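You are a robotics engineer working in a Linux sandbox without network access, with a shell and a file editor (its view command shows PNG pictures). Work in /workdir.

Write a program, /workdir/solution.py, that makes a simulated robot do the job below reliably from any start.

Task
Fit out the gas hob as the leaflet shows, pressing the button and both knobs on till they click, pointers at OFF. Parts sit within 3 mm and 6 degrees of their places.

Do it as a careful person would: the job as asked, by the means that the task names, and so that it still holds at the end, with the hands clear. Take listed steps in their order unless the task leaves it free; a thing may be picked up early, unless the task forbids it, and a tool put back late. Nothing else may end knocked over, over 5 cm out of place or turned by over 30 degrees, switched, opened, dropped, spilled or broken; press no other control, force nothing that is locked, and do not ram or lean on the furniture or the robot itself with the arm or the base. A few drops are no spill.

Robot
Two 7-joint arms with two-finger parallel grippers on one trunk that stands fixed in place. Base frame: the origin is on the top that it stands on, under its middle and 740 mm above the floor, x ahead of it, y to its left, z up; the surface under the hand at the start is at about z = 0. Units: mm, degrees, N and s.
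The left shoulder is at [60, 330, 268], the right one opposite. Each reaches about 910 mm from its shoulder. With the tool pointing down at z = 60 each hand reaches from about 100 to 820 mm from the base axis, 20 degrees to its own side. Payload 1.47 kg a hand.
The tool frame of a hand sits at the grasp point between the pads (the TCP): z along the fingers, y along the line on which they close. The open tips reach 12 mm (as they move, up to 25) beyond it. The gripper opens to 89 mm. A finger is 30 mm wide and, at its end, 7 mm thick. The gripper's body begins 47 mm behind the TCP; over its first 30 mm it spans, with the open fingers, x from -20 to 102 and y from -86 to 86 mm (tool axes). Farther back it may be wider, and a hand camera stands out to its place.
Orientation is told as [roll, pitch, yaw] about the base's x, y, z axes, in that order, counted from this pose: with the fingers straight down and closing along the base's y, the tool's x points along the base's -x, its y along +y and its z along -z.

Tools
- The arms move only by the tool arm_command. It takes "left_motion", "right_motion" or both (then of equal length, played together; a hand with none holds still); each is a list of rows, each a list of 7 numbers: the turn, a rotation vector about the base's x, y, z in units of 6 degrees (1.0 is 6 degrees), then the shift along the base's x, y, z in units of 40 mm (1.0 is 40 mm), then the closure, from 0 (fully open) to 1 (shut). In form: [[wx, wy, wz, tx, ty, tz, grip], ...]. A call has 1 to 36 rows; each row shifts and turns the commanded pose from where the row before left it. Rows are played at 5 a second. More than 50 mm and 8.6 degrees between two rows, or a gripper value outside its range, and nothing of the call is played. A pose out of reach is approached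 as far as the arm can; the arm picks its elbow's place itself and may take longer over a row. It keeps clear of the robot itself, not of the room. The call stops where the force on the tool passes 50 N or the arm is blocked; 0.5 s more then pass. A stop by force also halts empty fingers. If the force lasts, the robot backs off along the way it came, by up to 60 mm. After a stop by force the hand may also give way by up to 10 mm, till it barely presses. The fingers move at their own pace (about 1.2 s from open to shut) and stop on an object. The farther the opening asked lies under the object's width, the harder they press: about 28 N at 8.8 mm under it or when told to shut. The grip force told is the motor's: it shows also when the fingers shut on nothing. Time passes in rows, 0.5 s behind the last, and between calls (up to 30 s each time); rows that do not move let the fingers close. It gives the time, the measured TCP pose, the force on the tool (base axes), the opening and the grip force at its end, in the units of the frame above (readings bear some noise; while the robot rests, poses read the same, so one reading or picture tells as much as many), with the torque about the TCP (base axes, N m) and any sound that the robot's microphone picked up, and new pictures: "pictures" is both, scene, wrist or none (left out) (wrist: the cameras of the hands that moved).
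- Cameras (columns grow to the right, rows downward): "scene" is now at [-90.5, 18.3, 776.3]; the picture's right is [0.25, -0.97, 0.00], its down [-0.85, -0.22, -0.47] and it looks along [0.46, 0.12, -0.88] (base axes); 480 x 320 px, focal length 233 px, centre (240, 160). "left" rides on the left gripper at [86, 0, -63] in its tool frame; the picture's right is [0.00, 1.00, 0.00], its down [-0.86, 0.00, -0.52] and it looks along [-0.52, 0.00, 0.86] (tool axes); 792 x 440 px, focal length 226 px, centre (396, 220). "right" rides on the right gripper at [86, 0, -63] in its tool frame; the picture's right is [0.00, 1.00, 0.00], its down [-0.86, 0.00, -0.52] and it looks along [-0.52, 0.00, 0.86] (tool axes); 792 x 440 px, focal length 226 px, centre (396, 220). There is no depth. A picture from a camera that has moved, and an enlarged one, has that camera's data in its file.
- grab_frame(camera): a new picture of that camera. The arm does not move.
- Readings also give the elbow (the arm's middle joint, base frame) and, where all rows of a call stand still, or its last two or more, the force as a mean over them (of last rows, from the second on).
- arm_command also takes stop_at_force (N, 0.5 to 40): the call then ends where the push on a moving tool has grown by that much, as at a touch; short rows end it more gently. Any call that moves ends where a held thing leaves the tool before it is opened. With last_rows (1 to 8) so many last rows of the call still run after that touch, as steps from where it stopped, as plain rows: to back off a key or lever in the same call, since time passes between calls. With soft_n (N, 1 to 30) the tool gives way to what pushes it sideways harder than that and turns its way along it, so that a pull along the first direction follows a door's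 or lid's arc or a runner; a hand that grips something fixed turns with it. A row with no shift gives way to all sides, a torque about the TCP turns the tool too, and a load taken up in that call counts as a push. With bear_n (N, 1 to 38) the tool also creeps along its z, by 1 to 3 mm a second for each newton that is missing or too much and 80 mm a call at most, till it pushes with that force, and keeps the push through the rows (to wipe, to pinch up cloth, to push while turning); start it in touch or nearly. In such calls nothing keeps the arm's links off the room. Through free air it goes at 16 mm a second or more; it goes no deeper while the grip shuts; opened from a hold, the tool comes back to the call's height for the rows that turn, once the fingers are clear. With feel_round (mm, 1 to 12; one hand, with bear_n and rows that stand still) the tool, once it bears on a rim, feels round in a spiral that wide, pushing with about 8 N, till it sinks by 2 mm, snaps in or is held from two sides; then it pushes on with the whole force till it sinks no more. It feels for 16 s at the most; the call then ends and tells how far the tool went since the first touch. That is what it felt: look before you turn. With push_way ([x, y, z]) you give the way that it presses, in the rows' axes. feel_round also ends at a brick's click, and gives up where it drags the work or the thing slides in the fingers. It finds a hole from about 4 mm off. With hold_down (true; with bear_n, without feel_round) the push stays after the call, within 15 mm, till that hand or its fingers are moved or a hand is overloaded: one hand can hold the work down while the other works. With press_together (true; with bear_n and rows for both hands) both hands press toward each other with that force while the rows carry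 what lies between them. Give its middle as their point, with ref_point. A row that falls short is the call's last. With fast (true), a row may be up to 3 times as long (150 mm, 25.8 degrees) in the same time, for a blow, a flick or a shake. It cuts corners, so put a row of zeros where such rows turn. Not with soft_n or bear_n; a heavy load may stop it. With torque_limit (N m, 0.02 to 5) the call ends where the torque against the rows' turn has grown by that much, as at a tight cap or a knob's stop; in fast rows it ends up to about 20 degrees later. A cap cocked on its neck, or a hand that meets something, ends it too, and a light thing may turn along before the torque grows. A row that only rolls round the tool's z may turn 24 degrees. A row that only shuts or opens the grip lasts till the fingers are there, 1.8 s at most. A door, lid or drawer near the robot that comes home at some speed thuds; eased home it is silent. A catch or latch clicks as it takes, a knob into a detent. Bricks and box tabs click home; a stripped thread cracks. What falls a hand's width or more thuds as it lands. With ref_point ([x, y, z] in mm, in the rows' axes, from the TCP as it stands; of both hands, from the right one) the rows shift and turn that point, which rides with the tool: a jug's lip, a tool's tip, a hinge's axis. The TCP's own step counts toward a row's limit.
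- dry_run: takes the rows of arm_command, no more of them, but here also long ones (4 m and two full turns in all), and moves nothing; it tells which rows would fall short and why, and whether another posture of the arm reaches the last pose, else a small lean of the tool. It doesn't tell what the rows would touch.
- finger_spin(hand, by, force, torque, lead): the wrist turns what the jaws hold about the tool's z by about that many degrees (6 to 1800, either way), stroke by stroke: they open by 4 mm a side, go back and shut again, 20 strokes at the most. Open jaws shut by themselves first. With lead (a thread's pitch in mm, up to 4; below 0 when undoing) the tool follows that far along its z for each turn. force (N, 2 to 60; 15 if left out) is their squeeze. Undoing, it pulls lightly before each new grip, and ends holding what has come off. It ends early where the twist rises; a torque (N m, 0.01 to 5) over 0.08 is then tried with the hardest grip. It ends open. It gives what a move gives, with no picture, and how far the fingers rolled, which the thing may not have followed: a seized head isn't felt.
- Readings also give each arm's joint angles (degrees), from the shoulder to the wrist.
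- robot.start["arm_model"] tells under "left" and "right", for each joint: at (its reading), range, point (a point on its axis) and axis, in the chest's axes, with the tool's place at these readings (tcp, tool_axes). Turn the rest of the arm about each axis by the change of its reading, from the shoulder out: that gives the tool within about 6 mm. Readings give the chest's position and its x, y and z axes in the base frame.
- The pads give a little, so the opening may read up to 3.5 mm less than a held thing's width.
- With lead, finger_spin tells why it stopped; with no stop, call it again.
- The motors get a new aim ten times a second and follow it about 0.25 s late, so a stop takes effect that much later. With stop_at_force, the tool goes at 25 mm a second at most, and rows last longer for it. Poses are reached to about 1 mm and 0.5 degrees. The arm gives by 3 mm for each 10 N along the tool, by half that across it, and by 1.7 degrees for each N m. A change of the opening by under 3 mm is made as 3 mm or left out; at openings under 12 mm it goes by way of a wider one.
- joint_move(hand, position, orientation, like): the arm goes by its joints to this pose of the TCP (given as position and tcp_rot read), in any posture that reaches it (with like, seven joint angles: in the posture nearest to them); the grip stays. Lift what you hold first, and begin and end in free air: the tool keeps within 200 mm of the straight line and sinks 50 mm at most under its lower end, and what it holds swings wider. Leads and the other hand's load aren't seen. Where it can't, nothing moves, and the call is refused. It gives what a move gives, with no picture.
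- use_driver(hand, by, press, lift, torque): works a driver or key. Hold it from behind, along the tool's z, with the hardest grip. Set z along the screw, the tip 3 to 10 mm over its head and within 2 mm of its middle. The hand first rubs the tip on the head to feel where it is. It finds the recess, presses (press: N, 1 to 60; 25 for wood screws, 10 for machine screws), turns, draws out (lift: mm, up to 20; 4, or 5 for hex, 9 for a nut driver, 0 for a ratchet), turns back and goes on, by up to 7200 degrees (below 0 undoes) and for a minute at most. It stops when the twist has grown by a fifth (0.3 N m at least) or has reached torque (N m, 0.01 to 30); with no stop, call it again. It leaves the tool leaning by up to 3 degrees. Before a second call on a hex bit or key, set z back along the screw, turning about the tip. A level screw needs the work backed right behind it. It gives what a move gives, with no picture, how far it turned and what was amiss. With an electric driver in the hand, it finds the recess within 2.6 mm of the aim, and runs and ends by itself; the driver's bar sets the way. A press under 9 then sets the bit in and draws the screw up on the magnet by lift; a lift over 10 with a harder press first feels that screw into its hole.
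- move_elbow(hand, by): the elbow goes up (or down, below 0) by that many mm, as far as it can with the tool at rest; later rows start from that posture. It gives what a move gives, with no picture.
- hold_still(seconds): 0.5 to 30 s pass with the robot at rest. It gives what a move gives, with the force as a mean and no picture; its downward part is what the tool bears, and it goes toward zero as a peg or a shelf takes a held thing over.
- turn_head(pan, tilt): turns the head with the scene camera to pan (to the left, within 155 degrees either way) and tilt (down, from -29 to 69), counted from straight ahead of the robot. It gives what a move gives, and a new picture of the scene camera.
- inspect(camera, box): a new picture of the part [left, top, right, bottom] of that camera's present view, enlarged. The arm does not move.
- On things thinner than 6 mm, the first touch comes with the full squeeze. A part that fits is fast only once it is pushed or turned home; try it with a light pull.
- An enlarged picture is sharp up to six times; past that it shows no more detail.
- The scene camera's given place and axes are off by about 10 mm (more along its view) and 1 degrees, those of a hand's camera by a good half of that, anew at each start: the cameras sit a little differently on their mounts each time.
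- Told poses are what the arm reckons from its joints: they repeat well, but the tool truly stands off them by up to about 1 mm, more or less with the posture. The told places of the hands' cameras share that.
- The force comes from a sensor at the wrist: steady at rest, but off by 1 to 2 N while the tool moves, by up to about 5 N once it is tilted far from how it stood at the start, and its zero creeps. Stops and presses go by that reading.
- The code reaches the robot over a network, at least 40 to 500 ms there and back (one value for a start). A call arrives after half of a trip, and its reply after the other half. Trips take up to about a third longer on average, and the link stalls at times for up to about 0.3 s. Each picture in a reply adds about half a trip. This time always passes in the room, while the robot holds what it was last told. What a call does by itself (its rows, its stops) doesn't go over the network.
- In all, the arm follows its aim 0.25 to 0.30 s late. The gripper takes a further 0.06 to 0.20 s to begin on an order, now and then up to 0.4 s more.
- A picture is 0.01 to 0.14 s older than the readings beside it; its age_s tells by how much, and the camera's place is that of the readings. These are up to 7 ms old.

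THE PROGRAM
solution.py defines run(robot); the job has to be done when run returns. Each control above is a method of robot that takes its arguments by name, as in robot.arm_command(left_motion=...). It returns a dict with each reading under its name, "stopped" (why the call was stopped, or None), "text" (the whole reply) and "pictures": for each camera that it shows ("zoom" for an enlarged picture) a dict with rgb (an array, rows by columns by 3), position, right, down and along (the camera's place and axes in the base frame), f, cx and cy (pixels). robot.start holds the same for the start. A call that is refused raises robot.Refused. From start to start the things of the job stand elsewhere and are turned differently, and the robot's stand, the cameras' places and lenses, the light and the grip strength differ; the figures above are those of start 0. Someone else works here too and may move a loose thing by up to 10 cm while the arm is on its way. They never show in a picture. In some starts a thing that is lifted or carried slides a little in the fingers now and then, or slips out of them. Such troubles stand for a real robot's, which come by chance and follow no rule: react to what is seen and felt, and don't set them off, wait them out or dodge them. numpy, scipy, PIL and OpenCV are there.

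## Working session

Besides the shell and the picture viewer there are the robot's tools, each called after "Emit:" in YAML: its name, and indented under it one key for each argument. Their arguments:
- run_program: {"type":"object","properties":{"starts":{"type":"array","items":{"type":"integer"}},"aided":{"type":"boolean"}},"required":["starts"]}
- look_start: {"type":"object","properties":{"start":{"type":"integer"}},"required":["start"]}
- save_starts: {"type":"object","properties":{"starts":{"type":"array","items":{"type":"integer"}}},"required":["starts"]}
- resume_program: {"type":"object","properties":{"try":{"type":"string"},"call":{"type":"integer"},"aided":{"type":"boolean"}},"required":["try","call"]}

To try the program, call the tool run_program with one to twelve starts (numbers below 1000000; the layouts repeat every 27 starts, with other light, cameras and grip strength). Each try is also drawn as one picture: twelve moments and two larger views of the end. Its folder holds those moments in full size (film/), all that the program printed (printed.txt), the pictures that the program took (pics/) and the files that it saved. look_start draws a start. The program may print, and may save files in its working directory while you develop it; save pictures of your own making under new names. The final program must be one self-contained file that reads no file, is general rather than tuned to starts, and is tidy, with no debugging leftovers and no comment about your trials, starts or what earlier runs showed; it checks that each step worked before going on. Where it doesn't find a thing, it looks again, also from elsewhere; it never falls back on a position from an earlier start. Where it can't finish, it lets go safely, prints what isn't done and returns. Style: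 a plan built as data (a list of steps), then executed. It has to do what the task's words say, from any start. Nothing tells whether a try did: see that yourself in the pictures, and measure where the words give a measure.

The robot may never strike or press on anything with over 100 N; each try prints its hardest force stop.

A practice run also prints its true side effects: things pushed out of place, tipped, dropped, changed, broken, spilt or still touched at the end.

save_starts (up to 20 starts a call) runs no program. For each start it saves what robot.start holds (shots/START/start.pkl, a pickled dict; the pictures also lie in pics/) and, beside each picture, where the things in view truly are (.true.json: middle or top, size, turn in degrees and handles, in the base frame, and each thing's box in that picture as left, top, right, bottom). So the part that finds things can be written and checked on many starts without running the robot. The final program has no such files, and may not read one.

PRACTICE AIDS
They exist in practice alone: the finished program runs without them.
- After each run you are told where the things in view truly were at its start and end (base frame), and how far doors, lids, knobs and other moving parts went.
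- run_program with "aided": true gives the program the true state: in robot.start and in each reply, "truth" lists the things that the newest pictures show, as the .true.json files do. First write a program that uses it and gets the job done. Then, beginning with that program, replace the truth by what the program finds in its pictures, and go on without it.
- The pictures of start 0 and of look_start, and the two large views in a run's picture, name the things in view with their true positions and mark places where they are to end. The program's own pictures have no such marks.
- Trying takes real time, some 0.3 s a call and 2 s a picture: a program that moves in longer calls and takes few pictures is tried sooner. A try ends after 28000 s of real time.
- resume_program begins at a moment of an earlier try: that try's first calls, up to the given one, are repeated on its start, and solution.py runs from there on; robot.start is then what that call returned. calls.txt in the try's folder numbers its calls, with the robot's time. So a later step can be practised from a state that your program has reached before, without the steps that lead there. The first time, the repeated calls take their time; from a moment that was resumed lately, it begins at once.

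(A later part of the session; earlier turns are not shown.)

```bash
cd /workdir && cat src/h_work.py
```

```text
# ----------------------------------------------------------------------------------------------------
# Doing the steps

TRIES_PER_STEP = 20
LOW_HOVER = 30.0
PRESS_FORCES = (8, 18, 26, 33, 38, 38)


def followed(tool, before, part):
    """The tool's pose, moved along with a part that was thought to lie at `before`."""
    spin = yaw_of(inverse(before) @ part.pose)
    needless = spin - wrap(spin, part.kind.period) if part.kind.period else spin
    return part.pose @ upright(0, 0, 0, -needless) @ inverse(before) @ tool


class Fitter:
    """Carries out the steps of a plan."""

    def __init__(self, robot):
        self.bench = Bench()
        self.rig = Rig(robot, self.bench)
        self.eyes = Eyes(self.rig)
        self.chooser = Chooser(self.bench, self.rig.hands, self.rig.feet)

    def approach(self, move):
        """Come down over the part in two stages, looking at it each time. Gives the way down to the grip."""
        hand, part = move.hand, move.part
        hand.set_opening(part.kind.width + OPEN_TO_TAKE)
        for _ in range(4):
            descent = self.chooser.taking(hand, move.grip, part.pose, near=move.posture)
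            if descent is None:
                raise Setback(f"the {part.kind.name} needs another grip")
            hand.travel(descent.hover)
            move.posture = descent.hover
            for height in (LOW_HOVER, 0):
                before = part.pose
                self.eyes.measure_loose(hand, part)
                pose = followed(descent.pose, before, part)
                room = hand.space(self.bench.obstacles(without=part)).tool_clearance(pose, descent.beside)
                if apart(pose, descent.pose) > 12 or angle_between(pose, descent.pose) > 10 or room < LEAST_ROOM:
                    break
                descent.pose = pose
                if not height:
                    return descent
                if not hand.glide(descent.above(descent.height)) or not hand.glide(descent.above(height)):
                    hand.failed.append(descent.hover)
                    break
            hand.rise(descent.top)
        raise Setback(f"the hand does not get down to the {part.kind.name}")

    def grasp(self, move):
        hand, kind = move.hand, move.part.kind
        descent = self.approach(move)
        path = [descent.above(0), descent.pose] if descent.beside.any() else [descent.pose]
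        there = hand.glide(descent.above(LOW_HOVER)) and all(hand.glide(pose, 5, stop_at_force=6) for pose in path)
        if there:
            hand.set_opening(0)
        else:
            hand.failed.append(descent.hover)
        if not there or abs(hand.opening - kind.width) > 4.5 + move.grip.play:
            hand.set_opening(kind.width + OPEN_TO_TAKE)
            hand.glide(descent.above(hand.aim[2, 3] - descent.pose[2, 3] + 2), 5)
            self.bench.doubt(move.part)
            raise Setback(f"the fingers did not get hold of the {kind.name}")
        return descent

    def take(self, move):
        hand, part = move.hand, move.part
        descent, is_upright = self.grasp(move), tip_of(part.pose) == UPRIGHT
        self.bench.forget(part)
        hand.held = replace(move.grip, tool=inverse(part.pose) @ hand.pose)
        if descent.beside.any():
            hand.glide(descent.above(1), 5)
        elif is_upright:
            self.eyes.measure_held(hand, tolerance=3)
        hand.glide(descent.above(descent.height), 12)
        if is_upright:
            self.eyes.measure_held(hand)

    def let_go(self, hand, width, height):
        hand.held = None
        hand.set_opening(width + OPEN_TO_LEAVE)
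        hand.rise(height)

    def slide(self, move):
        hand, part = move.hand, move.part
        descent = self.grasp(move)
        start = hand.pose
        hand.glide(make_pose(move.slide + 2 * UP) @ hand.aim, 5, stop_at_force=12)
        part.pose = make_pose((hand.pose[:3, 3] - start[:3, 3]) * [1, 1, 0]) @ part.pose
        self.let_go(hand, part.kind.width + 6, descent.top)

    def bring_over(self, hand, place, free):
        """Carry the held part over a place; gives the way down and the pose that the part is to have."""
        for short in (0, 3):
            descent = self.chooser.leaving(hand, hand.held, raised(place, short), free, hand.posture)
            if descent:
                hand.travel(descent.hover)
                return descent, make_pose(place[:3, 3], (descent.pose @ inverse(hand.held.tool))[:3, :3])
        raise Setback(f"the {hand.held.kind.name} cannot be put there with this grip")

    def put_down(self, hand, place):
        kind = hand.held.kind
        descent, place = self.bring_over(hand, place, free=True)
        hand.glide(raised(descent.pose, -4), 4, stop_at_force=3)
        part = Part(kind, place)
        self.bench.loose.append(part)
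        if not part.stands_on_bench or hand.load.lowest > 3:
            self.bench.doubt(part)
        self.let_go(hand, kind.width, descent.top)

    def put_away(self, hand):
        """Set the held part down upright on the nearest free spot, or else on what is under it."""
        part = hand.load
        hand.rise(hand.aim[2, 3] + self.bench.carrying_height() - part.lowest)
        for spot in self.chooser.free_spots(part, [hand])[:20]:
            if self.chooser.leaving(hand, hand.held, part.kind.lying(*spot), free=True):
                return self.put_down(hand, part.kind.lying(*spot))
        return self.lower_and_let_go(hand)

    def lower_and_let_go(self, hand):
        part, height = hand.load, hand.aim[2, 3]
        self.bench.doubt(part)
        hand.glide(raised(hand.aim, -height), 5, stop_at_force=3)
        self.let_go(hand, part.kind.width, height)

    def lower_onto_seat(self, hand, step, target):
        """Lower the part until it bears, feeling for the seat if it catches. Tells whether it sank home."""
        def is_home():
            return hand.pose[2, 3] - target[2, 3] < 0.42 * step.lead and apart(hand.pose, target) < 6

        heavy = step.kind is SUPPORT
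        if not hand.settle(raised(target, step.lead + 3)):
            return False
        hand.glide(raised(hand.aim, -step.lead - 15), 2, stop_at_force=10 if heavy else 5)
        for feeling in ({}, {"feel_round": 4}):
            if not is_home():
                hand.bear(12 if heavy else 8, **feeling)
                hand.touch_down()
        return is_home()

    def aim_at(self, hand, on_hob, descent):
        """The tool's pose for a place on the hob, or None if the part has slid too far for this way down."""
        self.eyes.measure_held(hand)
        target = self.bench.hob @ on_hob @ hand.held.tool
        return target if apart(target, descent.pose) < 8 and angle_between(target, descent.pose) < 3.5 else None

    def come_down(self, hand, step, on_hob, descent):
        """Bring the held part down onto its seat in two stages, measuring each time. Tells whether it is home."""
        target = self.aim_at(hand, on_hob, descent)
        if target is None:
            return False
        if not hand.glide(raised(target, step.lead + 14), 12):
            hand.failed.append(descent.hover)
            return False
        self.eyes.measure_hob(hand)
        target = self.aim_at(hand, on_hob, descent)
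        return target is not None and self.lower_onto_seat(hand, step, target)

    def fit(self, hand, step):
        """Put the held part on its seat and let go."""
        for _ in range(4):
            descent, place = self.bring_over(hand, self.bench.seat(step), free=False)
            if self.come_down(hand, step, inverse(self.bench.hob) @ place, descent):
                self.bench.fitted.append(step)
                self.let_go(hand, step.kind.width, descent.top)
                return self.eyes.check_seated(hand, step, POINTER_AIM)
            hand.rise(descent.top)
        raise Setback(f"the {step.kind.name} does not go onto its seat")

    def press(self, hand, step, clicks_before):
        """Press a seated part with the shut fingertips until it has clicked."""
        seat, top = self.bench.seat(step), step.seat[2] + step.kind.height + tip_reach(0)
        over, height = make_pose([*seat[:2, 3], top], hand.aim[:3, :3]), hand.aim[2, 3]
        hand.set_opening(0)
        hand.glide(raised(over, 6))
        hand.touch_down()
        for force in PRESS_FORCES:
            if self.rig.clicks == clicks_before:
                hand.bear(force, soft_n=1)      # giving way sideways keeps the push straight as the arm bends
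        hand.touch_down()
        hand.rise(height)
        self.eyes.check_seated(hand, step, POINTER_TOLERANCE)
        if self.rig.clicks == clicks_before:
            self.bench.undo(step)
            raise Setback(f"the {step.kind.name} did not click")

    def next_move(self, step):
        """The next move toward a step. If there is none, its parts are looked for anew."""
        for _ in range(2):
            move = self.eyes.look_for(step.kind) and self.chooser.choose(step)
            if move:
                return move
            self.bench.fallen.add(step.kind)
            for part in [part for part in self.bench.loose if part.kind is step.kind]:
                self.bench.doubt(part)
        raise DeadEnd(f"no {step.kind.name} is in sight and in reach")

    def advance(self, step):
        """Make the next move toward a step."""
        move = self.next_move(step)
        if move.slide is not None:
            return self.slide(move)
        self.take(move)
        if move.onward is not None:
            return self.put_down(move.hand, move.onward)
        clicks = self.rig.clicks
        self.fit(move.hand, step)
        return self.press(move.hand, step, clicks) if step.press else None

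    def clear_hands(self):
        """Put down what is held and lift the hands clear of everything."""
        for hand in self.rig.hands:
            for release in (self.put_away, self.lower_and_let_go):
                try:
                    if hand.held:
                        release(hand)
                except Setback as setback:
                    print(setback)
            hand.rise(self.bench.carrying_height() + 40)

    def attempt(self, step):
        try:
            self.advance(step)
        except Setback as setback:
            print(f"{step.label}: {setback}")
            self.clear_hands()
            if isinstance(setback, HobMoved):
                self.eyes.survey()

    def work_through(self, plan):
        """Work on the first step that is not done, until a last look shows that all are."""
        self.eyes.find_bench()
        self.eyes.survey()
        self.eyes.refine_bench()
        tries = dict.fromkeys(plan, 0)
        while step := first(step for step in plan if step not in self.bench.fitted):
            tries[step] += 1
            if tries[step] > TRIES_PER_STEP:
                raise DeadEnd(f"giving up on this step: {step.label}")
            self.attempt(step)
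            if len(self.bench.fitted) == len(plan) or tries[step] % 5 == 0:
                self.eyes.look_over()


def run(robot):
    fitter = Fitter(robot)
    try:
        fitter.work_through(PLAN)
    except (DeadEnd, Setback, robot.Refused) as trouble:
        print(trouble)
    fitter.clear_hands()
    undone = [step.label for step in PLAN if step not in fitter.bench.fitted]
    print("Not done: " + "; ".join(undone) if undone else "The hob is fitted out.")
```

```bash
cd /workdir && cat src/g_eyes.py
```

```text
# ----------------------------------------------------------------------------------------------------
# Looking

SEAT_TOLERANCE = 2.7
POINTER_AIM, POINTER_TOLERANCE = 3.0, 4.8       # before and after the press


def viewpoints(hand, point, roll):
    """Tool poses for a look at a point: plumb over it, or else slanting in from the shoulder's side."""
    rolls = (roll, roll + 30, roll - 30)
    for back, height, rolled in itertools.product((0, 60, -60, 130), (130, 190), rolls):
        yield hand.plumb_at(point + height * UP, rolled) @ upright(back, 0)
    hinge = turn(Z, roll / 4) @ unit(np.cross(point - hand.arm.shoulder, UP))
    for distance, slant, rolled in itertools.product((150, 230, 330), (25, 45), rolls):
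        plumb = make_pose(-point) @ hand.plumb_at(point + distance * UP, rolled)
        yield make_pose(point, rotation_by(slant * hinge)) @ plumb


class Eyes:
    """Takes the pictures and keeps the bench's record up to date from them."""

    def __init__(self, rig):
        self.rig, self.bench = rig, rig.bench
        self.cameras = {name: Camera(picture) for name, picture in rig.robot.start["pictures"].items()}
        self.overviews = []

    def view(self, camera, picture, covers=()):
        return View(picture, self.cameras[camera], np.vstack([self.rig.spheres(), *covers]))

    def wide(self, hand, covers=()):
        return self.view(hand.side, self.rig.call("grab_frame", camera=hand.side)["pictures"][hand.side], covers)

    def zoomed(self, hand, part, margin=14.0, covers=()):
        """An enlarged picture of a part."""
        told = self.rig.robot.start["pictures"][hand.side]
        size, focal = np.array(np.shape(told["rgb"])[1::-1]), told["f"]
        camera = hand.pose @ HAND_CAMERA @ self.cameras[hand.side].correction()
        local = apply(inverse(camera), part.middle + 0.2 * part.kind.height * UP)
        reach = size * np.clip((1.3 * part.kind.radius + margin) * focal / local[2] / size[1], 1 / 12, 1 / 2)
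        middle = np.clip(size / 2 + focal * local[:2] / local[2], reach, size - reach)
        box = [round(edge) for edge in (*(middle - reach), *(middle + reach))]
        picture = self.rig.call("inspect", camera=hand.side, box=box)["pictures"]["zoom"]
        return self.view(hand.side, picture, covers)

    def surroundings(self):
        """Ever more pictures all round: from the head, then from the hands as they roll where they are."""
        for pans, tilt in (((-85, 85, 15), 52), ((50, -50, -130, 130, 0), 65)):
            yield [self.view("scene", self.rig.call("turn_head", pan=pan, tilt=tilt)["pictures"]["scene"])
                   for pan in pans]
        yield [self.wide(hand) for hand in self.rig.hands for roll in hand.nearest_first(-135, -45, 45, 135)
               if hand.follow_line(hand.posture, np.r_[hand.posture[:6], roll])]

    def spin(self, hand, posture):
        """Pictures from one posture with the hand rolled to three angles."""
        views = []
        space = hand.space(self.bench.obstacles(), parked=True)
        for roll in hand.nearest_first(-120, 0, 120):
            goal = np.r_[posture[:6], roll]
            if np.min(space.clearance(goal)) > 15 and hand.try_travel(goal):
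                views.append(self.wide(hand))
        return views

    def lookouts(self, hand, near):
        """Postures high over the bench with their distances from a pose, the nearest first."""
        poses = [hand.plumb_at(apply(upright(*hand.arm.shoulder[:2], 400, azimuth), [radius, 0, 0]))
                 for azimuth in range(-90, 91, 45) for radius in (300, 540)]
        found = [(apart(pose, near), hand, hand.posture_for(pose)) for pose in poses if self.bench.holds(pose[:3, 3])]
        return sorted((lookout for lookout in found if lookout[2] is not None), key=lambda lookout: lookout[0])

    def visits(self, hand, choices):
        """Takes the hand to one pose of each choice, the first that it can reach, and yields its posture."""
        for poses in choices:
            posture = first(map(hand.posture_for, poses))
            if posture is not None and hand.try_travel(posture):
                yield posture

    def hob_views(self, hand):
        """Pictures from close above the hob, looking four ways in turn."""
        hob = self.bench.hob
        spots = sorted(apply(hob, box(range(-160, 161, 40), (-50, 0, 50), [215])), key=lambda spot: (
            norm(spot[:2] - hob[:2, 3]) / 3 + abs(hand.distance_to(spot) - 420)))
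        choices = [[hand.plumb_at(spot, roll) @ upright(-70, 0) for spot in spots]
                   for roll in hand.nearest_first(-135, -45, 45, 135)]
        return [self.wide(hand) for _ in self.visits(hand, choices)]

    def go_round(self, point):
        """Holds a camera on three sides of a point in turn, if the hands get there, and yields its hand."""
        count = 0
        for hand in sorted(self.rig.hands, key=lambda hand: hand.distance_to(point) + 250 * hand.is_parked):
            hand.set_opening(FULL_OPENING)
            for _ in self.visits(hand, [viewpoints(hand, point, roll) for roll in hand.nearest_first(-110, 0, 110)]):
                count += 1
                yield hand
            if count > 1:
                return

    def outline_bench(self):
        """Note the bench top that the overviews show, if the robot stands on it. Tells whether it does."""
        found = find_bench_top(self.overviews)
        if not found or not Bench(*found).holds(np.pad(self.rig.feet, ((0, 0), (0, 1)))).all():
            return False
        self.bench.top, self.bench.top_half = found
        return True

    def find_bench(self):
        for views in self.surroundings():
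            self.overviews += [view for view in views if not view.is_washed_out]
            if self.outline_bench():
                return
        raise DeadEnd("the bench top is not in sight")

    def refine_bench(self):
        """Measure the bench top again, with the cameras calibrated on the hob."""
        fit = fit_shape(self.overviews, HOB_SHAPE, self.bench.hob, np.zeros(6), (30, 16, 10, 6, 4),
                        cameras=[self.cameras["scene"]])
        if fit.agreement > 0.7:
            self.outline_bench()

    def survey(self):
        """Find the hob, the leaflet and the parts, and calibrate the hands' cameras on the hob."""
        bench, hands, views = self.bench, self.rig.hands, []
        bench.hob = bench.leaflet = None
        for lookouts in itertools.zip_longest(*(self.lookouts(hand, bench.top) for hand in hands)):
            for _, hand, posture in filter(None, lookouts):
                views += self.spin(hand, posture)
            bench.hob = find_hob(views, bench)
            bench.leaflet = None if bench.hob is None else find_leaflet(views, bench)
            if bench.leaflet is None:
                continue
            for hand in sorted(hands, key=lambda hand: hand.is_parked):
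                views += self.hob_views(hand)
            fit = calibrate_on_hob(views, bench.hob, [self.cameras[hand.side] for hand in hands])
            bench.hob, bench.leaflet = fit.pose, find_leaflet(views, bench)
            if fit.agreement > (0.45 if bench.fitted else 0.55) and bench.leaflet is not None:
                self.note_parts(views)
                return
            bench.hob = bench.leaflet = None
        raise DeadEnd("the hob and its leaflet are not in sight")

    def note_parts(self, views, around=None):
        """Bring the list of loose parts up to date, the latest seen last. Gives those that were seen."""
        bench, blocks, seen = self.bench, self.bench.screens(), []
        for part in list(bench.loose):
            if part.stands_on_bench and (around is None or norm((part.middle - around)[:2]) < CLOSE_BY):
                under_hand = part.kind is SUPPORT and around is not None
                closest = views if under_hand else best_views(views, part.middle, blocks)
                fit = fit_part(closest, part.kind, part.pose, (7, 4, 2), blocks)
                if fit.is_sure:
                    part.pose = fit.pose
                    seen.append(part)
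                elif looks_gone(closest, part, blocks):
                    bench.forget(part)
        for kind, fit in find_parts(views, bench, around):
            rivals = [part for part in bench.loose if apart(part.pose, fit.pose) < 25]
            if all(part.stands_on_bench and part not in seen and fit.in_sight > 0.85 for part in rivals):
                is_back = kind in bench.last_seen and apart(bench.last_seen[kind], fit.pose) < 10
                seen.append(Part(kind, fit.pose, is_confirmed=is_back))
                bench.loose = [part for part in bench.loose if part not in rivals]
        ranked = seen + [part for part in reversed(bench.loose) if part not in seen]
        bench.loose = [part for index, part in enumerate(ranked)
                       if sum(other.kind is part.kind for other in ranked[:index]) < bench.still_loose(part.kind)][::-1]
        return [part for part in seen if part in bench.loose]

    def sweeps(self, near):
        """Pictures from one lookout after another, beginning near a pose."""
        lookouts = [lookout for hand in self.rig.hands for lookout in self.lookouts(hand, near)]
        for _, hand, posture in sorted(lookouts, key=lambda lookout: lookout[0] + 150 * lookout[1].is_parked):
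            yield self.spin(hand, posture)

    def search(self, kind, point, radius):
        """Fits of a fallen part within that distance of a point, from pictures taken all round it."""
        bench, suspect = self.bench, Part(kind, make_pose(point - kind.height / 2 * UP))
        bars = [placed(bar_spheres(), part.pose) for part in bench.loose + bench.seated() if part.kind is SUPPORT]
        views = [self.zoomed(hand, suspect, 25 + 0.7 * radius, bars) for hand in self.go_round(point)]
        return FallenSearch(views, bench, kind).fits(point, radius)

    def close_looks(self, kind):
        """Search the bench area by area, from where a part was lost, and yield a close fit of each suspect."""
        bench, near = self.bench, self.bench.last_seen.get(kind, self.bench.top)[:3, 3]
        areas = apply(bench.top, level_grid(120 - bench.top_half, bench.top_half - 60, 205, 0).reshape(-1, 3))
        areas = [area for area in areas if min(hand.distance_to(area) for hand in self.rig.hands) < 1050]
        for area in [near, *sorted(areas, key=lambda area: norm(area - near))]:
            for suspect in self.search(kind, np.r_[area[:2], 40], 170)[:3]:
                if suspect.sureness > 0.45:
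                    yield from self.search(kind, kind.middle(suspect.pose), 0)[:1]

    def find_fallen(self, kind):
        """Note the first sure fit of a fallen part, or else the best of the fair ones."""
        best = Fit(None, 0.5, 1.0)
        for fit in self.close_looks(kind):
            best = max(best, fit, key=lambda fit: fit.sureness)
            if best.is_sure:
                break
        if best.pose is not None:
            self.bench.loose.append(Part(kind, best.pose, is_confirmed=True))

    def look_for(self, kind):
        """Look for all parts that fell, and on until a loose part of this kind is known. Tells whether one is."""
        def known():
            return any(part.kind is kind for part in self.bench.loose)

        for fallen in sorted(self.bench.fallen, key=lambda fallen: -fallen.radius):
            self.find_fallen(fallen)
            self.bench.fallen.remove(fallen)
        if not known():
            for views in self.sweeps(self.bench.last_seen.get(kind, self.bench.top)):
                self.note_parts(views)
                if known():
                    break
        return known()

    def measure_loose(self, hand, part):
        """Measure the part under the hand, and those round it. A confirmed part need not show from here."""
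        seen = self.note_parts([self.wide(hand)], hand.pose[:3, 3]) if part.stands_on_bench else [part]
        if part not in seen and not (part.is_confirmed and part in self.bench.loose):
            self.bench.forget(part)
            raise Setback(f"the {part.kind.name} is no longer where it was")

    def measure_held(self, hand, tolerance=0.7):
        """Measure how the part sits in the fingers."""
        grip = hand.held
        fit = fit_held(self.zoomed(hand, hand.load), grip, hand.pose, tolerance)
        if fit.sureness < 0.45:
            raise Setback(f"the {grip.kind.name} does not sit well in the fingers")
        hand.held = Grip(grip.kind, inverse(fit.pose) @ hand.pose)

    def measure_hob(self, hand):
        """Measure the hob from the posture in which the hand is to work on it."""
        covers = [placed(part_spheres(part.kind), part.pose) for part in self.bench.seated() + [hand.load]]
        fit = fit_shape([self.wide(hand, covers)], HOB_SHAPE, self.bench.hob, np.array([3, 3, 1, 0.2, 0.2, 1]),
                        (6, 3, 2, 1.5))
        if fit.agreement < 0.35:
            raise HobMoved("the hob is no longer where it was")
        here = apply(inverse(self.bench.hob), hand.pose[:3, 3] * [1, 1, 0] + CUP_Z * UP)
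        self.bench.hob = upright(*apply(fit.pose, here)[:2], 0, yaw_of(fit.pose)) @ upright(*-here[:2])

    def fit_at_seat(self, views, step):
        """Fits the step's part at its seat. Gives the fit and by how much the part is shifted and turned."""
        seat, period = self.bench.seat(step), step.kind.period
        fit = fit_part(views, step.kind, seat, (8, 5, 3, 1.5))
        return fit, apart(fit.pose, seat), abs(wrap(yaw_of(inverse(seat) @ fit.pose), period)) if period else 0

    def check_seated(self, hand, step, most_turn):
        """Look at a part that was let go. One that is not on its seat, or is turned, counts as loose again."""
        part = Part(step.kind, self.bench.seat(step))
        fit, shifted, turned = self.fit_at_seat([self.zoomed(hand, part)], step)
        if fit.sureness < 0.45 or shifted > SEAT_TOLERANCE:
            self.bench.doubt(part)
            raise Setback(f"the {step.kind.name} is not on its seat")
        if turned > most_turn:
            self.bench.forget(part)
            self.bench.loose.append(Part(step.kind, fit.pose, is_confirmed=True))
            raise Setback(f"the {step.kind.name} is turned on its seat")

    def look_over(self):
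        """Look the hob over and undo the steps whose parts have left their seats. A cap hides its crown."""
        views = self.hob_views(self.rig.working_hand)
        for step, part in list(zip(self.bench.fitted, self.bench.seated()))[::-1]:
            closest = best_views(views, part.middle, ())
            if closest and all(cover.kind is SUPPORT for cover in self.bench.covering(step)):
                fit, shifted, _ = self.fit_at_seat(closest, step)
                if fit.agreement < 0.35 or shifted > 5:
                    self.bench.undo(step)
```

```bash
cd /workdir && cat build.py; cat src/dev_log.py; cat src/dev_res.py; awk '$2>480 && $2<860' runs/061_start127/calls.txt | awk '{printf "%s:%s:%s ", $1,$2,$4} END {print ""}'
```

```text
import sys,glob
parts=sorted(f for f in glob.glob('/workdir/src/?_*.py'))+[f'/workdir/src/dev_{n}.py' for n in sys.argv[1:]]
open('/workdir/solution.py','w').write(''.join(open(f).read() for f in parts))


# ======== development logging
import sys, pickle, time, traceback, os
np.set_printoptions(precision=1, suppress=True, linewidth=200)
LOG = []; TAG = ['']
_call = Rig.call
def call(self, control, **a):
    self.n = getattr(self, 'n', 0) + 1
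    try:
        r = _call(self, control, **a)
    except Exception as e:
        print('   REFUSED', self.n, control, {k: np.round(v, 0).tolist() if isinstance(v, list) else v for k, v in a.items() if 'motion' not in k}, str(e)[:160]); raise
    if r.get('pictures'): self.truth = r.get('truth')
    ex = [ln[:200] for ln in r['text'].split('\n') if not ln.startswith(('left_', 'right_', 'chest', 'head', 'time_s', 'truth')) and 'joints allow' not in ln and 'stops so far' not in ln] if 'time_s' in r and not r.get('pictures') else []
    ex = [e.replace("the commanded pose now lies on the row's line, as far along as the tool got", '').replace('the force on the tool changed by as much as was asked', 'touch') for e in ex]
    ex = [e.replace('stopped in row 2 (left hand): it sank and bears again, or is held from two sides; the commanded pose is now the measured one', 'sank').replace('stopped in row 2 (right hand): it sank and bears again, or is held from two sides; the commanded pose is now the measured one', 'sank').replace('tool went since the first touch', 'went').replace(' hand out of reach, approached as far as the arm can', ' SHORT') for e in ex]
    if ex and not (len(ex) == 1 and 'touch; ' in ex[0] and a.get('stop_at_force') in (3, 5, 10, 20)):
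        h = a.get('hand') or ('left' if 'left_motion' in a else 'right')
        print('  ', self.n, r['time_s'], control, h, r[h + '_position'], r[h + '_tcp_rot'], 'w', r[h + '_grip_width'], *ex)
    return r
Rig.call = call
_view = Eyes.view
def view(self, camera, picture, covers=()):
    v = _view(self, camera, picture, covers)
    hand = next((h for h in self.rig.hands if h.side == camera), None)
    f = sys._getframe(1); names = []
    while f is not None and len(names) < 5:
        names.append(f.f_code.co_name); f = f.f_back
    LOG.append(dict(n=getattr(self.rig, 'n', 0), camera=camera, by=names, step=TAG[0], picture={k: x for k, x in picture.items() if k != 'rgb'}, body=self.rig.spheres(), truth=getattr(self.rig, 'truth', None),
                    tool=hand and hand.pose, opening=hand and hand.opening, mount=self.cameras[camera].mount.copy(), held=hand and hand.held and (hand.held.kind.name, hand.held.tool),
                    hob=self.bench.hob, leaflet=self.bench.leaflet, top=(self.bench.top, self.bench.top_half), loose=[(p.kind.name, p.pose) for p in self.bench.loose], fitted=[PLAN.index(s) for s in self.bench.fitted]))
    return v
Eyes.view = view
def after(cls, name, fn):
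    old = getattr(cls, name)
    def new(self, *a, **k):
        r = old(self, *a, **k); fn(self, r, *a); return r
    setattr(cls, name, new)
_do = Fitter.attempt
def do(self, step, *a):
    if TAG[0] != step.label: print('==', step.label, 'call', self.rig.n, 't', self.rig.readings['time_s'], 'pic', len(LOG))
    TAG[0] = step.label
    return _do(self, step, *a)
Fitter.attempt = do
def tilt_of(p): return math.degrees(math.acos(np.clip(p[2, 2], -1, 1)))
def pitch_of(m):
    t = min((p @ m.grip.tool for p in m.grip.turned(m.part.pose, False)), key=lambda t: t[2, 2]); return round(math.degrees(math.asin(t[2, 0])))
after(Chooser, 'choose', lambda s, m, step: print('   NO MOVE') if m is None else print('   move', m.hand.side, pitch_of(m), m.part.middle.round(), '' if m.onward is None else (m.onward[:2, 3].round(), tip_of(m.onward)), '' if m.slide is None else m.slide.round(), *([f'TILT {tilt_of(m.part.pose):.0f}'] if tilt_of(m.part.pose) > 1 else []), *([f'SQUEEZE {s.squeeze}'] if s.squeeze else [])))
_ff = FallenSearch.fits
def _fits(self, point, radius):
    t0 = time.time(); fits = _ff(self, point, radius); kind = self.kind
    T = {(tuple(t['centre']), t.get('tilt')) for e in LOG[-3:] for t in e['truth'] or [] if 'centre' in t and t['name'].endswith(kind.name) and norm((t['centre'] - point)[:2]) < 60 + radius}
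    print('  ', 'scout' if radius else 'close', point[:2].round(), 'pic', len(LOG) - 1, len(self.views), *[f'-> {kind.middle(f.pose).round()} t{tilt_of(f.pose):.0f} {f.sureness:.2f}' for f in fits[:2 if radius else 1] if f.sureness > .4], *T, f'{time.time() - t0:.0f}s')
    LOG[-1]['scouted' if radius else 'examined'] = (kind.name, point, len(self.views))
    return fits
FallenSearch.fits = _fits
after(Eyes, 'survey', lambda s, r: print('hob', s.bench.hob[:2, 3], round(yaw_of(s.bench.hob), 1), 'leaflet', s.bench.leaflet[:2, 3], 'parts', len(s.bench.loose), s.cameras['left'].mount, s.cameras['right'].mount))
after(Fitter, 'lower_onto_seat', lambda s, r, hand, step, t: print('   home', r, (hand.pose - t)[:3, 3] @ t[:3, :3] * [1, 1, -1]))
after(Eyes, 'fit_at_seat', lambda s, r, views, step, *a: print('   on seat', bool(r[0].sureness > .6 and r[1] < 1.5 and r[2] < 2) or sys._getframe(2).f_code.co_name == 'look_over' and bool(step.kind.colour == 'light' or r[0].agreement > .5 and r[1] < 3), step.kind.name, f'{r[1]:.1f} mm {r[2]:.1f} deg {r[0].agreement:.2f} {r[0].in_sight:.2f} pic', len(LOG) - 1))
def carried(s, route, *a):
    hand = sys._getframe(2).f_locals['self']; b = hand.rig.bench
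    if hand.held:
        Q = np.vstack([np.linspace(p, q, 20) for p, q in zip(route, route[1:])]); P = s.space.arm.frames(Q)[1][6]
        edge = (b.top_half - np.abs(apply(inverse(b.top), P)[:, :2])).min(1); lean = s.space.leaning(Q).max()
        if edge.min() < min(edge[0], edge[-1], 100) - 15 or P[:, 2].max() > 200 or lean > 20: print('   CARRY edge', edge.min().round(), 'z', P[:, 2].max().round(), 'lean', round(lean), 'len', norm(np.diff(P, axis=0)).sum().round(), 'of', norm(P[0] - P[-1]).round(), 'legs', len(route) - 1)
after(RouteSearch, 'run', carried)
_held = fit_held
def fit_held(view, grip, tool, tolerance):
    f = _held(view, grip, tool, tolerance); p = tool @ inverse(grip.tool); d = (f.pose - p)[:3, 3] @ tool[:3, :3]
    if np.abs(d).max() > (2.5 if tolerance > 1 else .7) or f.sureness < .62: print('   SLID pic', len(LOG) - 1, d, f'tilt {tilt_of(f.pose):.1f} {f.agreement:.2f} {f.in_sight:.2f}')
    return f
_run = run
def run(robot):
    real = sys.stdout; sys.stdout = open('out.txt', 'w', buffering=1); t0 = time.time()
    try:
        _run(robot)
    except Exception:
        print(traceback.format_exc())
    print('real s', round(time.time() - t0), 'cpu', round(time.process_time()))
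    pickle.dump(LOG, open('log.pkl', 'wb')); sys.stdout = real


# ======== harness: resume with the first steps done
_survey = Eyes.refine_bench
def refine(self):
    _survey(self); b = self.bench
    b.fitted = PLAN[:7]; b.loose = [p for p in b.loose if p.kind is BUTTON]
    b.doubt(Part(KNOB, upright(430, 300)))
Eyes.refine_bench = refine
after(Camera, '__init__', lambda s, r, p: setattr(s, 'balance', np.array([1, .98, 1], np.float32)))
_run2 = run
def run(robot):
    s = robot.start
    s['pictures'] = {k: robot.grab_frame(camera=k)['pictures'][k] for k in ('scene', 'left', 'right')}
    if 'arm_model' not in s: s['arm_model'] = ARM_MODEL
    _run2(robot)
ARM_MODEL = {'left': {'at': [39.43, -40.22, -22.75, 130.61, -14.46, 87.46, -157.64], 'range': [[-175.0, 175.0], [-116.0, 118.0], [-175.0, 175.0], [-3.0, 181.0], [-175.0, 175.0], [-95.0, 178.0], [-175.0, 175.0]], 'point': [[60.0, 330.0, 0.0], [60.0, 330.0, 0.0], [-86.1, 450.2, 223.8], [-44.7, 442.4, 255.0], [282.3, 328.9, 314.6], [282.3, 328.9, 314.6], [352.5, 300.0, 217.6]], 'axis': [[0.0, 0.0, -1.0], [0.6351, 0.7724, 0.0], [0.4987, -0.4101, -0.7636], [0.3577, 0.8998, -0.2497], [-0.924, 0.3797, 0.0449], [0.3801, 0.9249, -0.0002], [0.0007, 0.0, 1.0]], 'slides': [False, False, False, False, False, False, False], 'tcp': [352.4, 300.1, 67.8], 'tool_axes': [[-1.0, -0.0004, 0.0007], [-0.0004, 1.0, 0.0], [-0.0007, 0.0, -1.0]]}, 'right': {'at': [35.57, -10.2, 3.93, 111.61, 0.72, 78.57, -140.66], 'range': [[-175.0, 175.0], [-116.0, 118.0], [-175.0, 175.0], [-3.0, 181.0], [-175.0, 175.0], [-95.0, 178.0], [-175.0, 175.0]], 'point': [[60.0, -330.0, 0.0], [60.0, -330.0, 0.0], [17.8, -360.2, 288.4], [57.6, -327.3, 297.7], [328.7, -104.1, 305.7], [328.7, -104.1, 305.7], [387.5, -56.0, 208.7]], 'axis': [[0.0, 0.0, 1.0], [-0.5818, 0.8134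, 0.0], [-0.144, -0.103, 0.9842], [-0.6353, 0.7722, -0.0121], [0.7584, 0.6209, -0.1982], [-0.6334, 0.7738, 0.0003], [-0.0001, 0.0002, -1.0]], 'slides': [False, False, False, False, False, False, False], 'tcp': [387.5, -55.9, 58.9], 'tool_axes': [[-1.0, 0.0006, 0.0001], [0.0006, 1.0, 0.0002], [-0.0001, 0.0002, -1.0]]}}
330:481.5:joint_move 331:481.6:inspect 332:483.9:arm_command 333:484.1:grab_frame 334:484.4:inspect 335:485.8:arm_command 336:486.7:arm_command 337:488.4:arm_command 338:490.6:arm_command 339:491.8:arm_command 340:493.1:arm_command 341:494.6:arm_command 342:494.7:inspect 343:496.3:arm_command 344:497.5:arm_command 345:499.9:arm_command 346:502.1:arm_command 347:504.4:arm_command 348:505.6:arm_command 349:506.9:arm_command 350:507.0:inspect 351:509.7:joint_move 352:511.4:joint_move 353:514.0:joint_move 354:514.1:grab_frame 355:516.9:joint_move 356:517.0:grab_frame 357:520.1:joint_move 358:520.2:grab_frame 359:523.0:joint_move 360:523.1:grab_frame 361:525.4:arm_command 362:526.9:joint_move 363:527.0:inspect 364:530.3:joint_move 365:530.4:inspect 366:533.7:joint_move 367:533.8:inspect 368:555.0:joint_move 369:555.1:inspect 370:558.4:joint_move 371:558.5:inspect 372:561.8:joint_move 373:561.9:inspect 374:565.4:joint_move 375:565.5:inspect 376:568.8:joint_move 377:568.9:inspect 378:572.1:joint_move 379:572.2:inspect 380:600.7:joint_move 381:600.8:inspect 382:604.0:joint_move 383:604.2:inspect 384:607.4:joint_move 385:607.6:inspect 386:638.2:joint_move 387:638.4:inspect 388:642.5:joint_move 389:642.6:inspect 390:645.2:joint_move 391:646.2:joint_move 392:646.3:inspect 393:669.8:joint_move 394:669.9:inspect 395:673.3:joint_move 396:673.5:inspect 397:677.5:joint_move 398:677.6:inspect 399:690.7:joint_move 400:692.2:joint_move 401:692.4:inspect 402:695.6:joint_move 403:695.7:inspect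 404:699.0:joint_move 405:699.1:inspect 406:709.6:joint_move 407:711.3:joint_move 408:711.5:inspect 409:714.5:joint_move 410:715.7:joint_move 411:715.8:inspect 412:719.1:joint_move 413:719.2:inspect 414:735.6:joint_move 415:736.8:joint_move 416:736.9:inspect 417:741.0:joint_move 418:741.1:inspect 419:744.4:joint_move 420:744.5:inspect 421:754.4:joint_move 422:755.9:joint_move 423:756.0:inspect 424:760.1:joint_move 425:760.2:inspect 426:763.5:joint_move 427:763.7:inspect 428:794.7:joint_move 429:794.8:inspect 430:798.8:joint_move 431:799.0:inspect 432:802.2:joint_move 433:802.4:inspect 434:817.2:joint_move 435:819.0:joint_move 436:819.1:inspect 437:820.9:joint_move 438:822.2:joint_move 439:822.4:inspect 440:824.1:joint_move 441:825.5:joint_move 442:825.6:inspect 443:847.1:joint_move 444:849.8:joint_move 445:849.9:inspect 446:854.4:joint_move 447:854.5:inspect 448:858.2:joint_move 449:858.3:inspect 
```

```bash
cd /workdir && head -360 runs/061_start127/calls.txt | grep -c -E 'inspect|grab_frame|turn_head'; ls runs/061_start127/pics | head -6; ls runs/061_start127/pics | grep png | sed -n 88,112p; cat mont.py; cat src/e_view.py
```

```text
98
000_left.json
000_left.png
000_right.json
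000_right.png
000_scene.json
000_scene.png
356_zoom.png
360_left.png
363_left.png
367_zoom.png
369_zoom.png
372_zoom.png
375_left.png
376_zoom.png
384_zoom.png
392_zoom.png
397_left.png
399_left.png
401_left.png
403_left.png
406_zoom.png
408_zoom.png
410_zoom.png
413_zoom.png
415_zoom.png
417_zoom.png
419_zoom.png
421_zoom.png
423_zoom.png
426_zoom.png
428_zoom.png
import sys
from PIL import Image
def mont(files,out,cols=2,scale=1.0,rot=False):
    ims=[Image.open(f).convert('RGB') if isinstance(f,str) else Image.fromarray(f) for f in files]
    if rot: ims=[i.rotate(180) for i in ims]
    ims=[i.resize((int(i.width*scale),int(i.height*scale)),Image.LANCZOS) for i in ims]
    w=max(i.width for i in ims);h=max(i.height for i in ims)
    W=Image.new('RGB',(w*cols,h*((len(ims)+cols-1)//cols)))
    for k,i in enumerate(ims): W.paste(i,((k%cols)*w,(k//cols)*h))
    W.save(out)
if __name__=='__main__':
    mont(sys.argv[5:],sys.argv[1],int(sys.argv[2]),float(sys.argv[3]),sys.argv[4]=='r')
# ----------------------------------------------------------------------------------------------------
# Pictures

HAND_CAMERA = make_pose([86, 0, -63], turn(Y, -31.1) @ turn(Z, 90))     # in the tool's frame
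GREY, GREEN, RED = np.array([[1 / 3, 1 / 3, 1 / 3], [-0.5, 1, -0.5], [1, -0.5, -0.5]], np.float32)
BENCH_GREEN = 0.14      # how much greener than grey the bench top is


def smoothed(picture):
    return cv2.GaussianBlur(np.asarray(picture["rgb"], np.float32), (0, 0), 0.7) + 8


class Camera:
    """What is learnt about one camera: its tint, and the shift and turn from its told place to the true one."""

    def __init__(self, picture):
        self.mount = np.zeros(6)
        colours = smoothed(picture).reshape(-1, 3)
        colours = colours[colours @ GREY > 50]
        counts, levels = np.histogram(np.log(colours) @ GREEN, 100, (-0.15, 0.35))
        counts = gaussian_filter1d(counts.astype(float), 1.5)
        pairs = counts * np.interp(levels[:-1] + BENCH_GREEN, levels[:-1], counts, right=0)
        self.balance = np.array([1, math.exp(-levels[np.argmax(pairs)]), 1], np.float32)

    def correction(self, mount=None):
        mount = self.mount if mount is None else mount
        return make_pose(mount[:3], rotation_by(mount[3:]))


class View:
    """A picture, with the spheres (the robot's body) and the blocks that hide things in it."""

    def __init__(self, picture, camera, spheres):
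        self.camera, self.colours = camera, smoothed(picture) * camera.balance
        self.size = np.array(self.colours.shape[1::-1])
        self.focal, self.centre = picture["f"], np.array([picture["cx"], picture["cy"]]) - 0.5
        axes = np.stack([picture["right"], picture["down"], picture["along"]], 1)
        self.told = make_pose(picture["position"], axes)
        self.spheres = spheres[norm(spheres[:, :3] - picture["position"]) > spheres[:, 3] + 4]
        grey, greenness = self.colours @ GREY, np.log(self.colours) @ GREEN / BENCH_GREEN
        self.shade = grey / self.bench_level(grey, (greenness > 0.6) & (grey > 40))
        self.bench = np.clip(1.4 * greenness - 0.2, 0, 1) * np.clip(3 * self.shade - 1, 0, 1)
        self.free_depth = self.depth_map(self.spheres)

    @property
    def is_washed_out(self):
        return np.median(self.colours) > 240

    def bench_level(self, grey, is_bench):
        """How bright the bench is round each pixel."""
        def spread(values):
            small = cv2.resize(values.astype(np.float32), tuple(self.size // 8), interpolation=cv2.INTER_AREA)
            return cv2.resize(cv2.GaussianBlur(small, (0, 0), self.focal / 60), tuple(self.size))
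        overall = np.median(grey[is_bench] if is_bench.any() else grey)
        return (spread(grey * is_bench) + 0.01 * overall) / (spread(is_bench) + 0.01)

    def depth_map(self, spheres, margin=2.0):
        """For every fourth pixel, how far the sight is free of these spheres."""
        rays, centres = unit(self.rays(level_grid((0, 0), self.size, 4, 0)[..., :2])), spheres[:, :3] - self.eye
        along = rays @ centres.T
        met = (along > 0) & (norm(centres) ** 2 - along ** 2 < (spheres[:, 3] + margin) ** 2)
        return np.where(met, along, 1e4).min(-1).astype(np.float32)

    def pose(self, mount=None):
        return self.told @ self.camera.correction(mount)

    @property
    def eye(self):
        return self.pose()[:3, 3]

    def rays(self, pixels):
        pose = self.pose()
        return (pixels - self.centre) / self.focal @ pose[:3, :2].T + pose[:3, 2]

    def project(self, points, mount=None):
        pose = self.pose(mount)
        local = (points - pose[:3, 3]) @ pose[:3, :3]
        return self.centre + self.focal * local[..., :2] / np.maximum(local[..., 2:], 1e-3)

    def scale(self, points):
        """Pixels to the millimetre at these points."""
        return self.focal / norm(points - self.eye)

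    def detail(self, points):
        """The same on a level surface, in the direction in which it is foreshortened."""
        return self.scale(points) * unit(self.eye - points)[..., 2]

    def shows(self, points, blocks=()):
        pixels = self.project(points)
        shown = ((pixels >= 2) & (pixels < self.size - 3)).all(-1)
        shown &= sample(self.free_depth, pixels / 4, cv2.INTER_NEAREST) > norm(points - self.eye)
        for block in blocks:
            shown &= ~block.hides(points, self.eye)
        return shown

    def at(self, channel, points):
        return sample(channel, self.project(points))


def sample(channel, pixels, how=cv2.INTER_LINEAR):
    grid = np.clip(pixels, -1e4, 1e4).astype(np.float32).reshape(len(pixels), -1, 2)
    values = cv2.remap(channel, grid, None, how, borderMode=cv2.BORDER_REPLICATE)
    return values.reshape(pixels.shape[:-1] + channel.shape[2:])


def level_grid(low, high, cell, z):
    """Points of a level grid; its first index runs along y and its second along x."""
    x, y = np.meshgrid(np.arange(low[0], high[0], cell), np.arange(low[1], high[1], cell))
    return np.stack([x, y, np.full(x.shape, float(z))], -1)


def find_bench_top(views):
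    """The pose and the half sizes of the green bench top, whose far long edge runs along the wall, or None."""
    grid = level_grid((-1500, -1700), (1700, 1700), 10, 0)
    green = np.zeros(grid.shape[:2], bool)
    for view in views:
        near = norm(grid - view.eye) < 2.6 * view.eye[2]
        green |= near & view.shows(grid) & (view.at(view.bench, grid) > 0.7)
    green = cv2.morphologyEx(green.astype(np.uint8), cv2.MORPH_OPEN, np.ones((3, 3)))
    _, labels, stats, _ = cv2.connectedComponentsWithStats(green)
    points = grid[(green > 0) & (stats[labels, cv2.CC_STAT_AREA] > 150)]
    if len(points) < 2000:
        return None
    (x, y), sides, yaw = cv2.minAreaRect(points[:, :2].astype(np.float32))
    yaw = wrap(yaw + (90 if sides[0] < sides[1] else 0) - 90, 180) + 90
    return upright(x, y, 0, yaw), np.array([max(sides), min(sides)]) / 2
```

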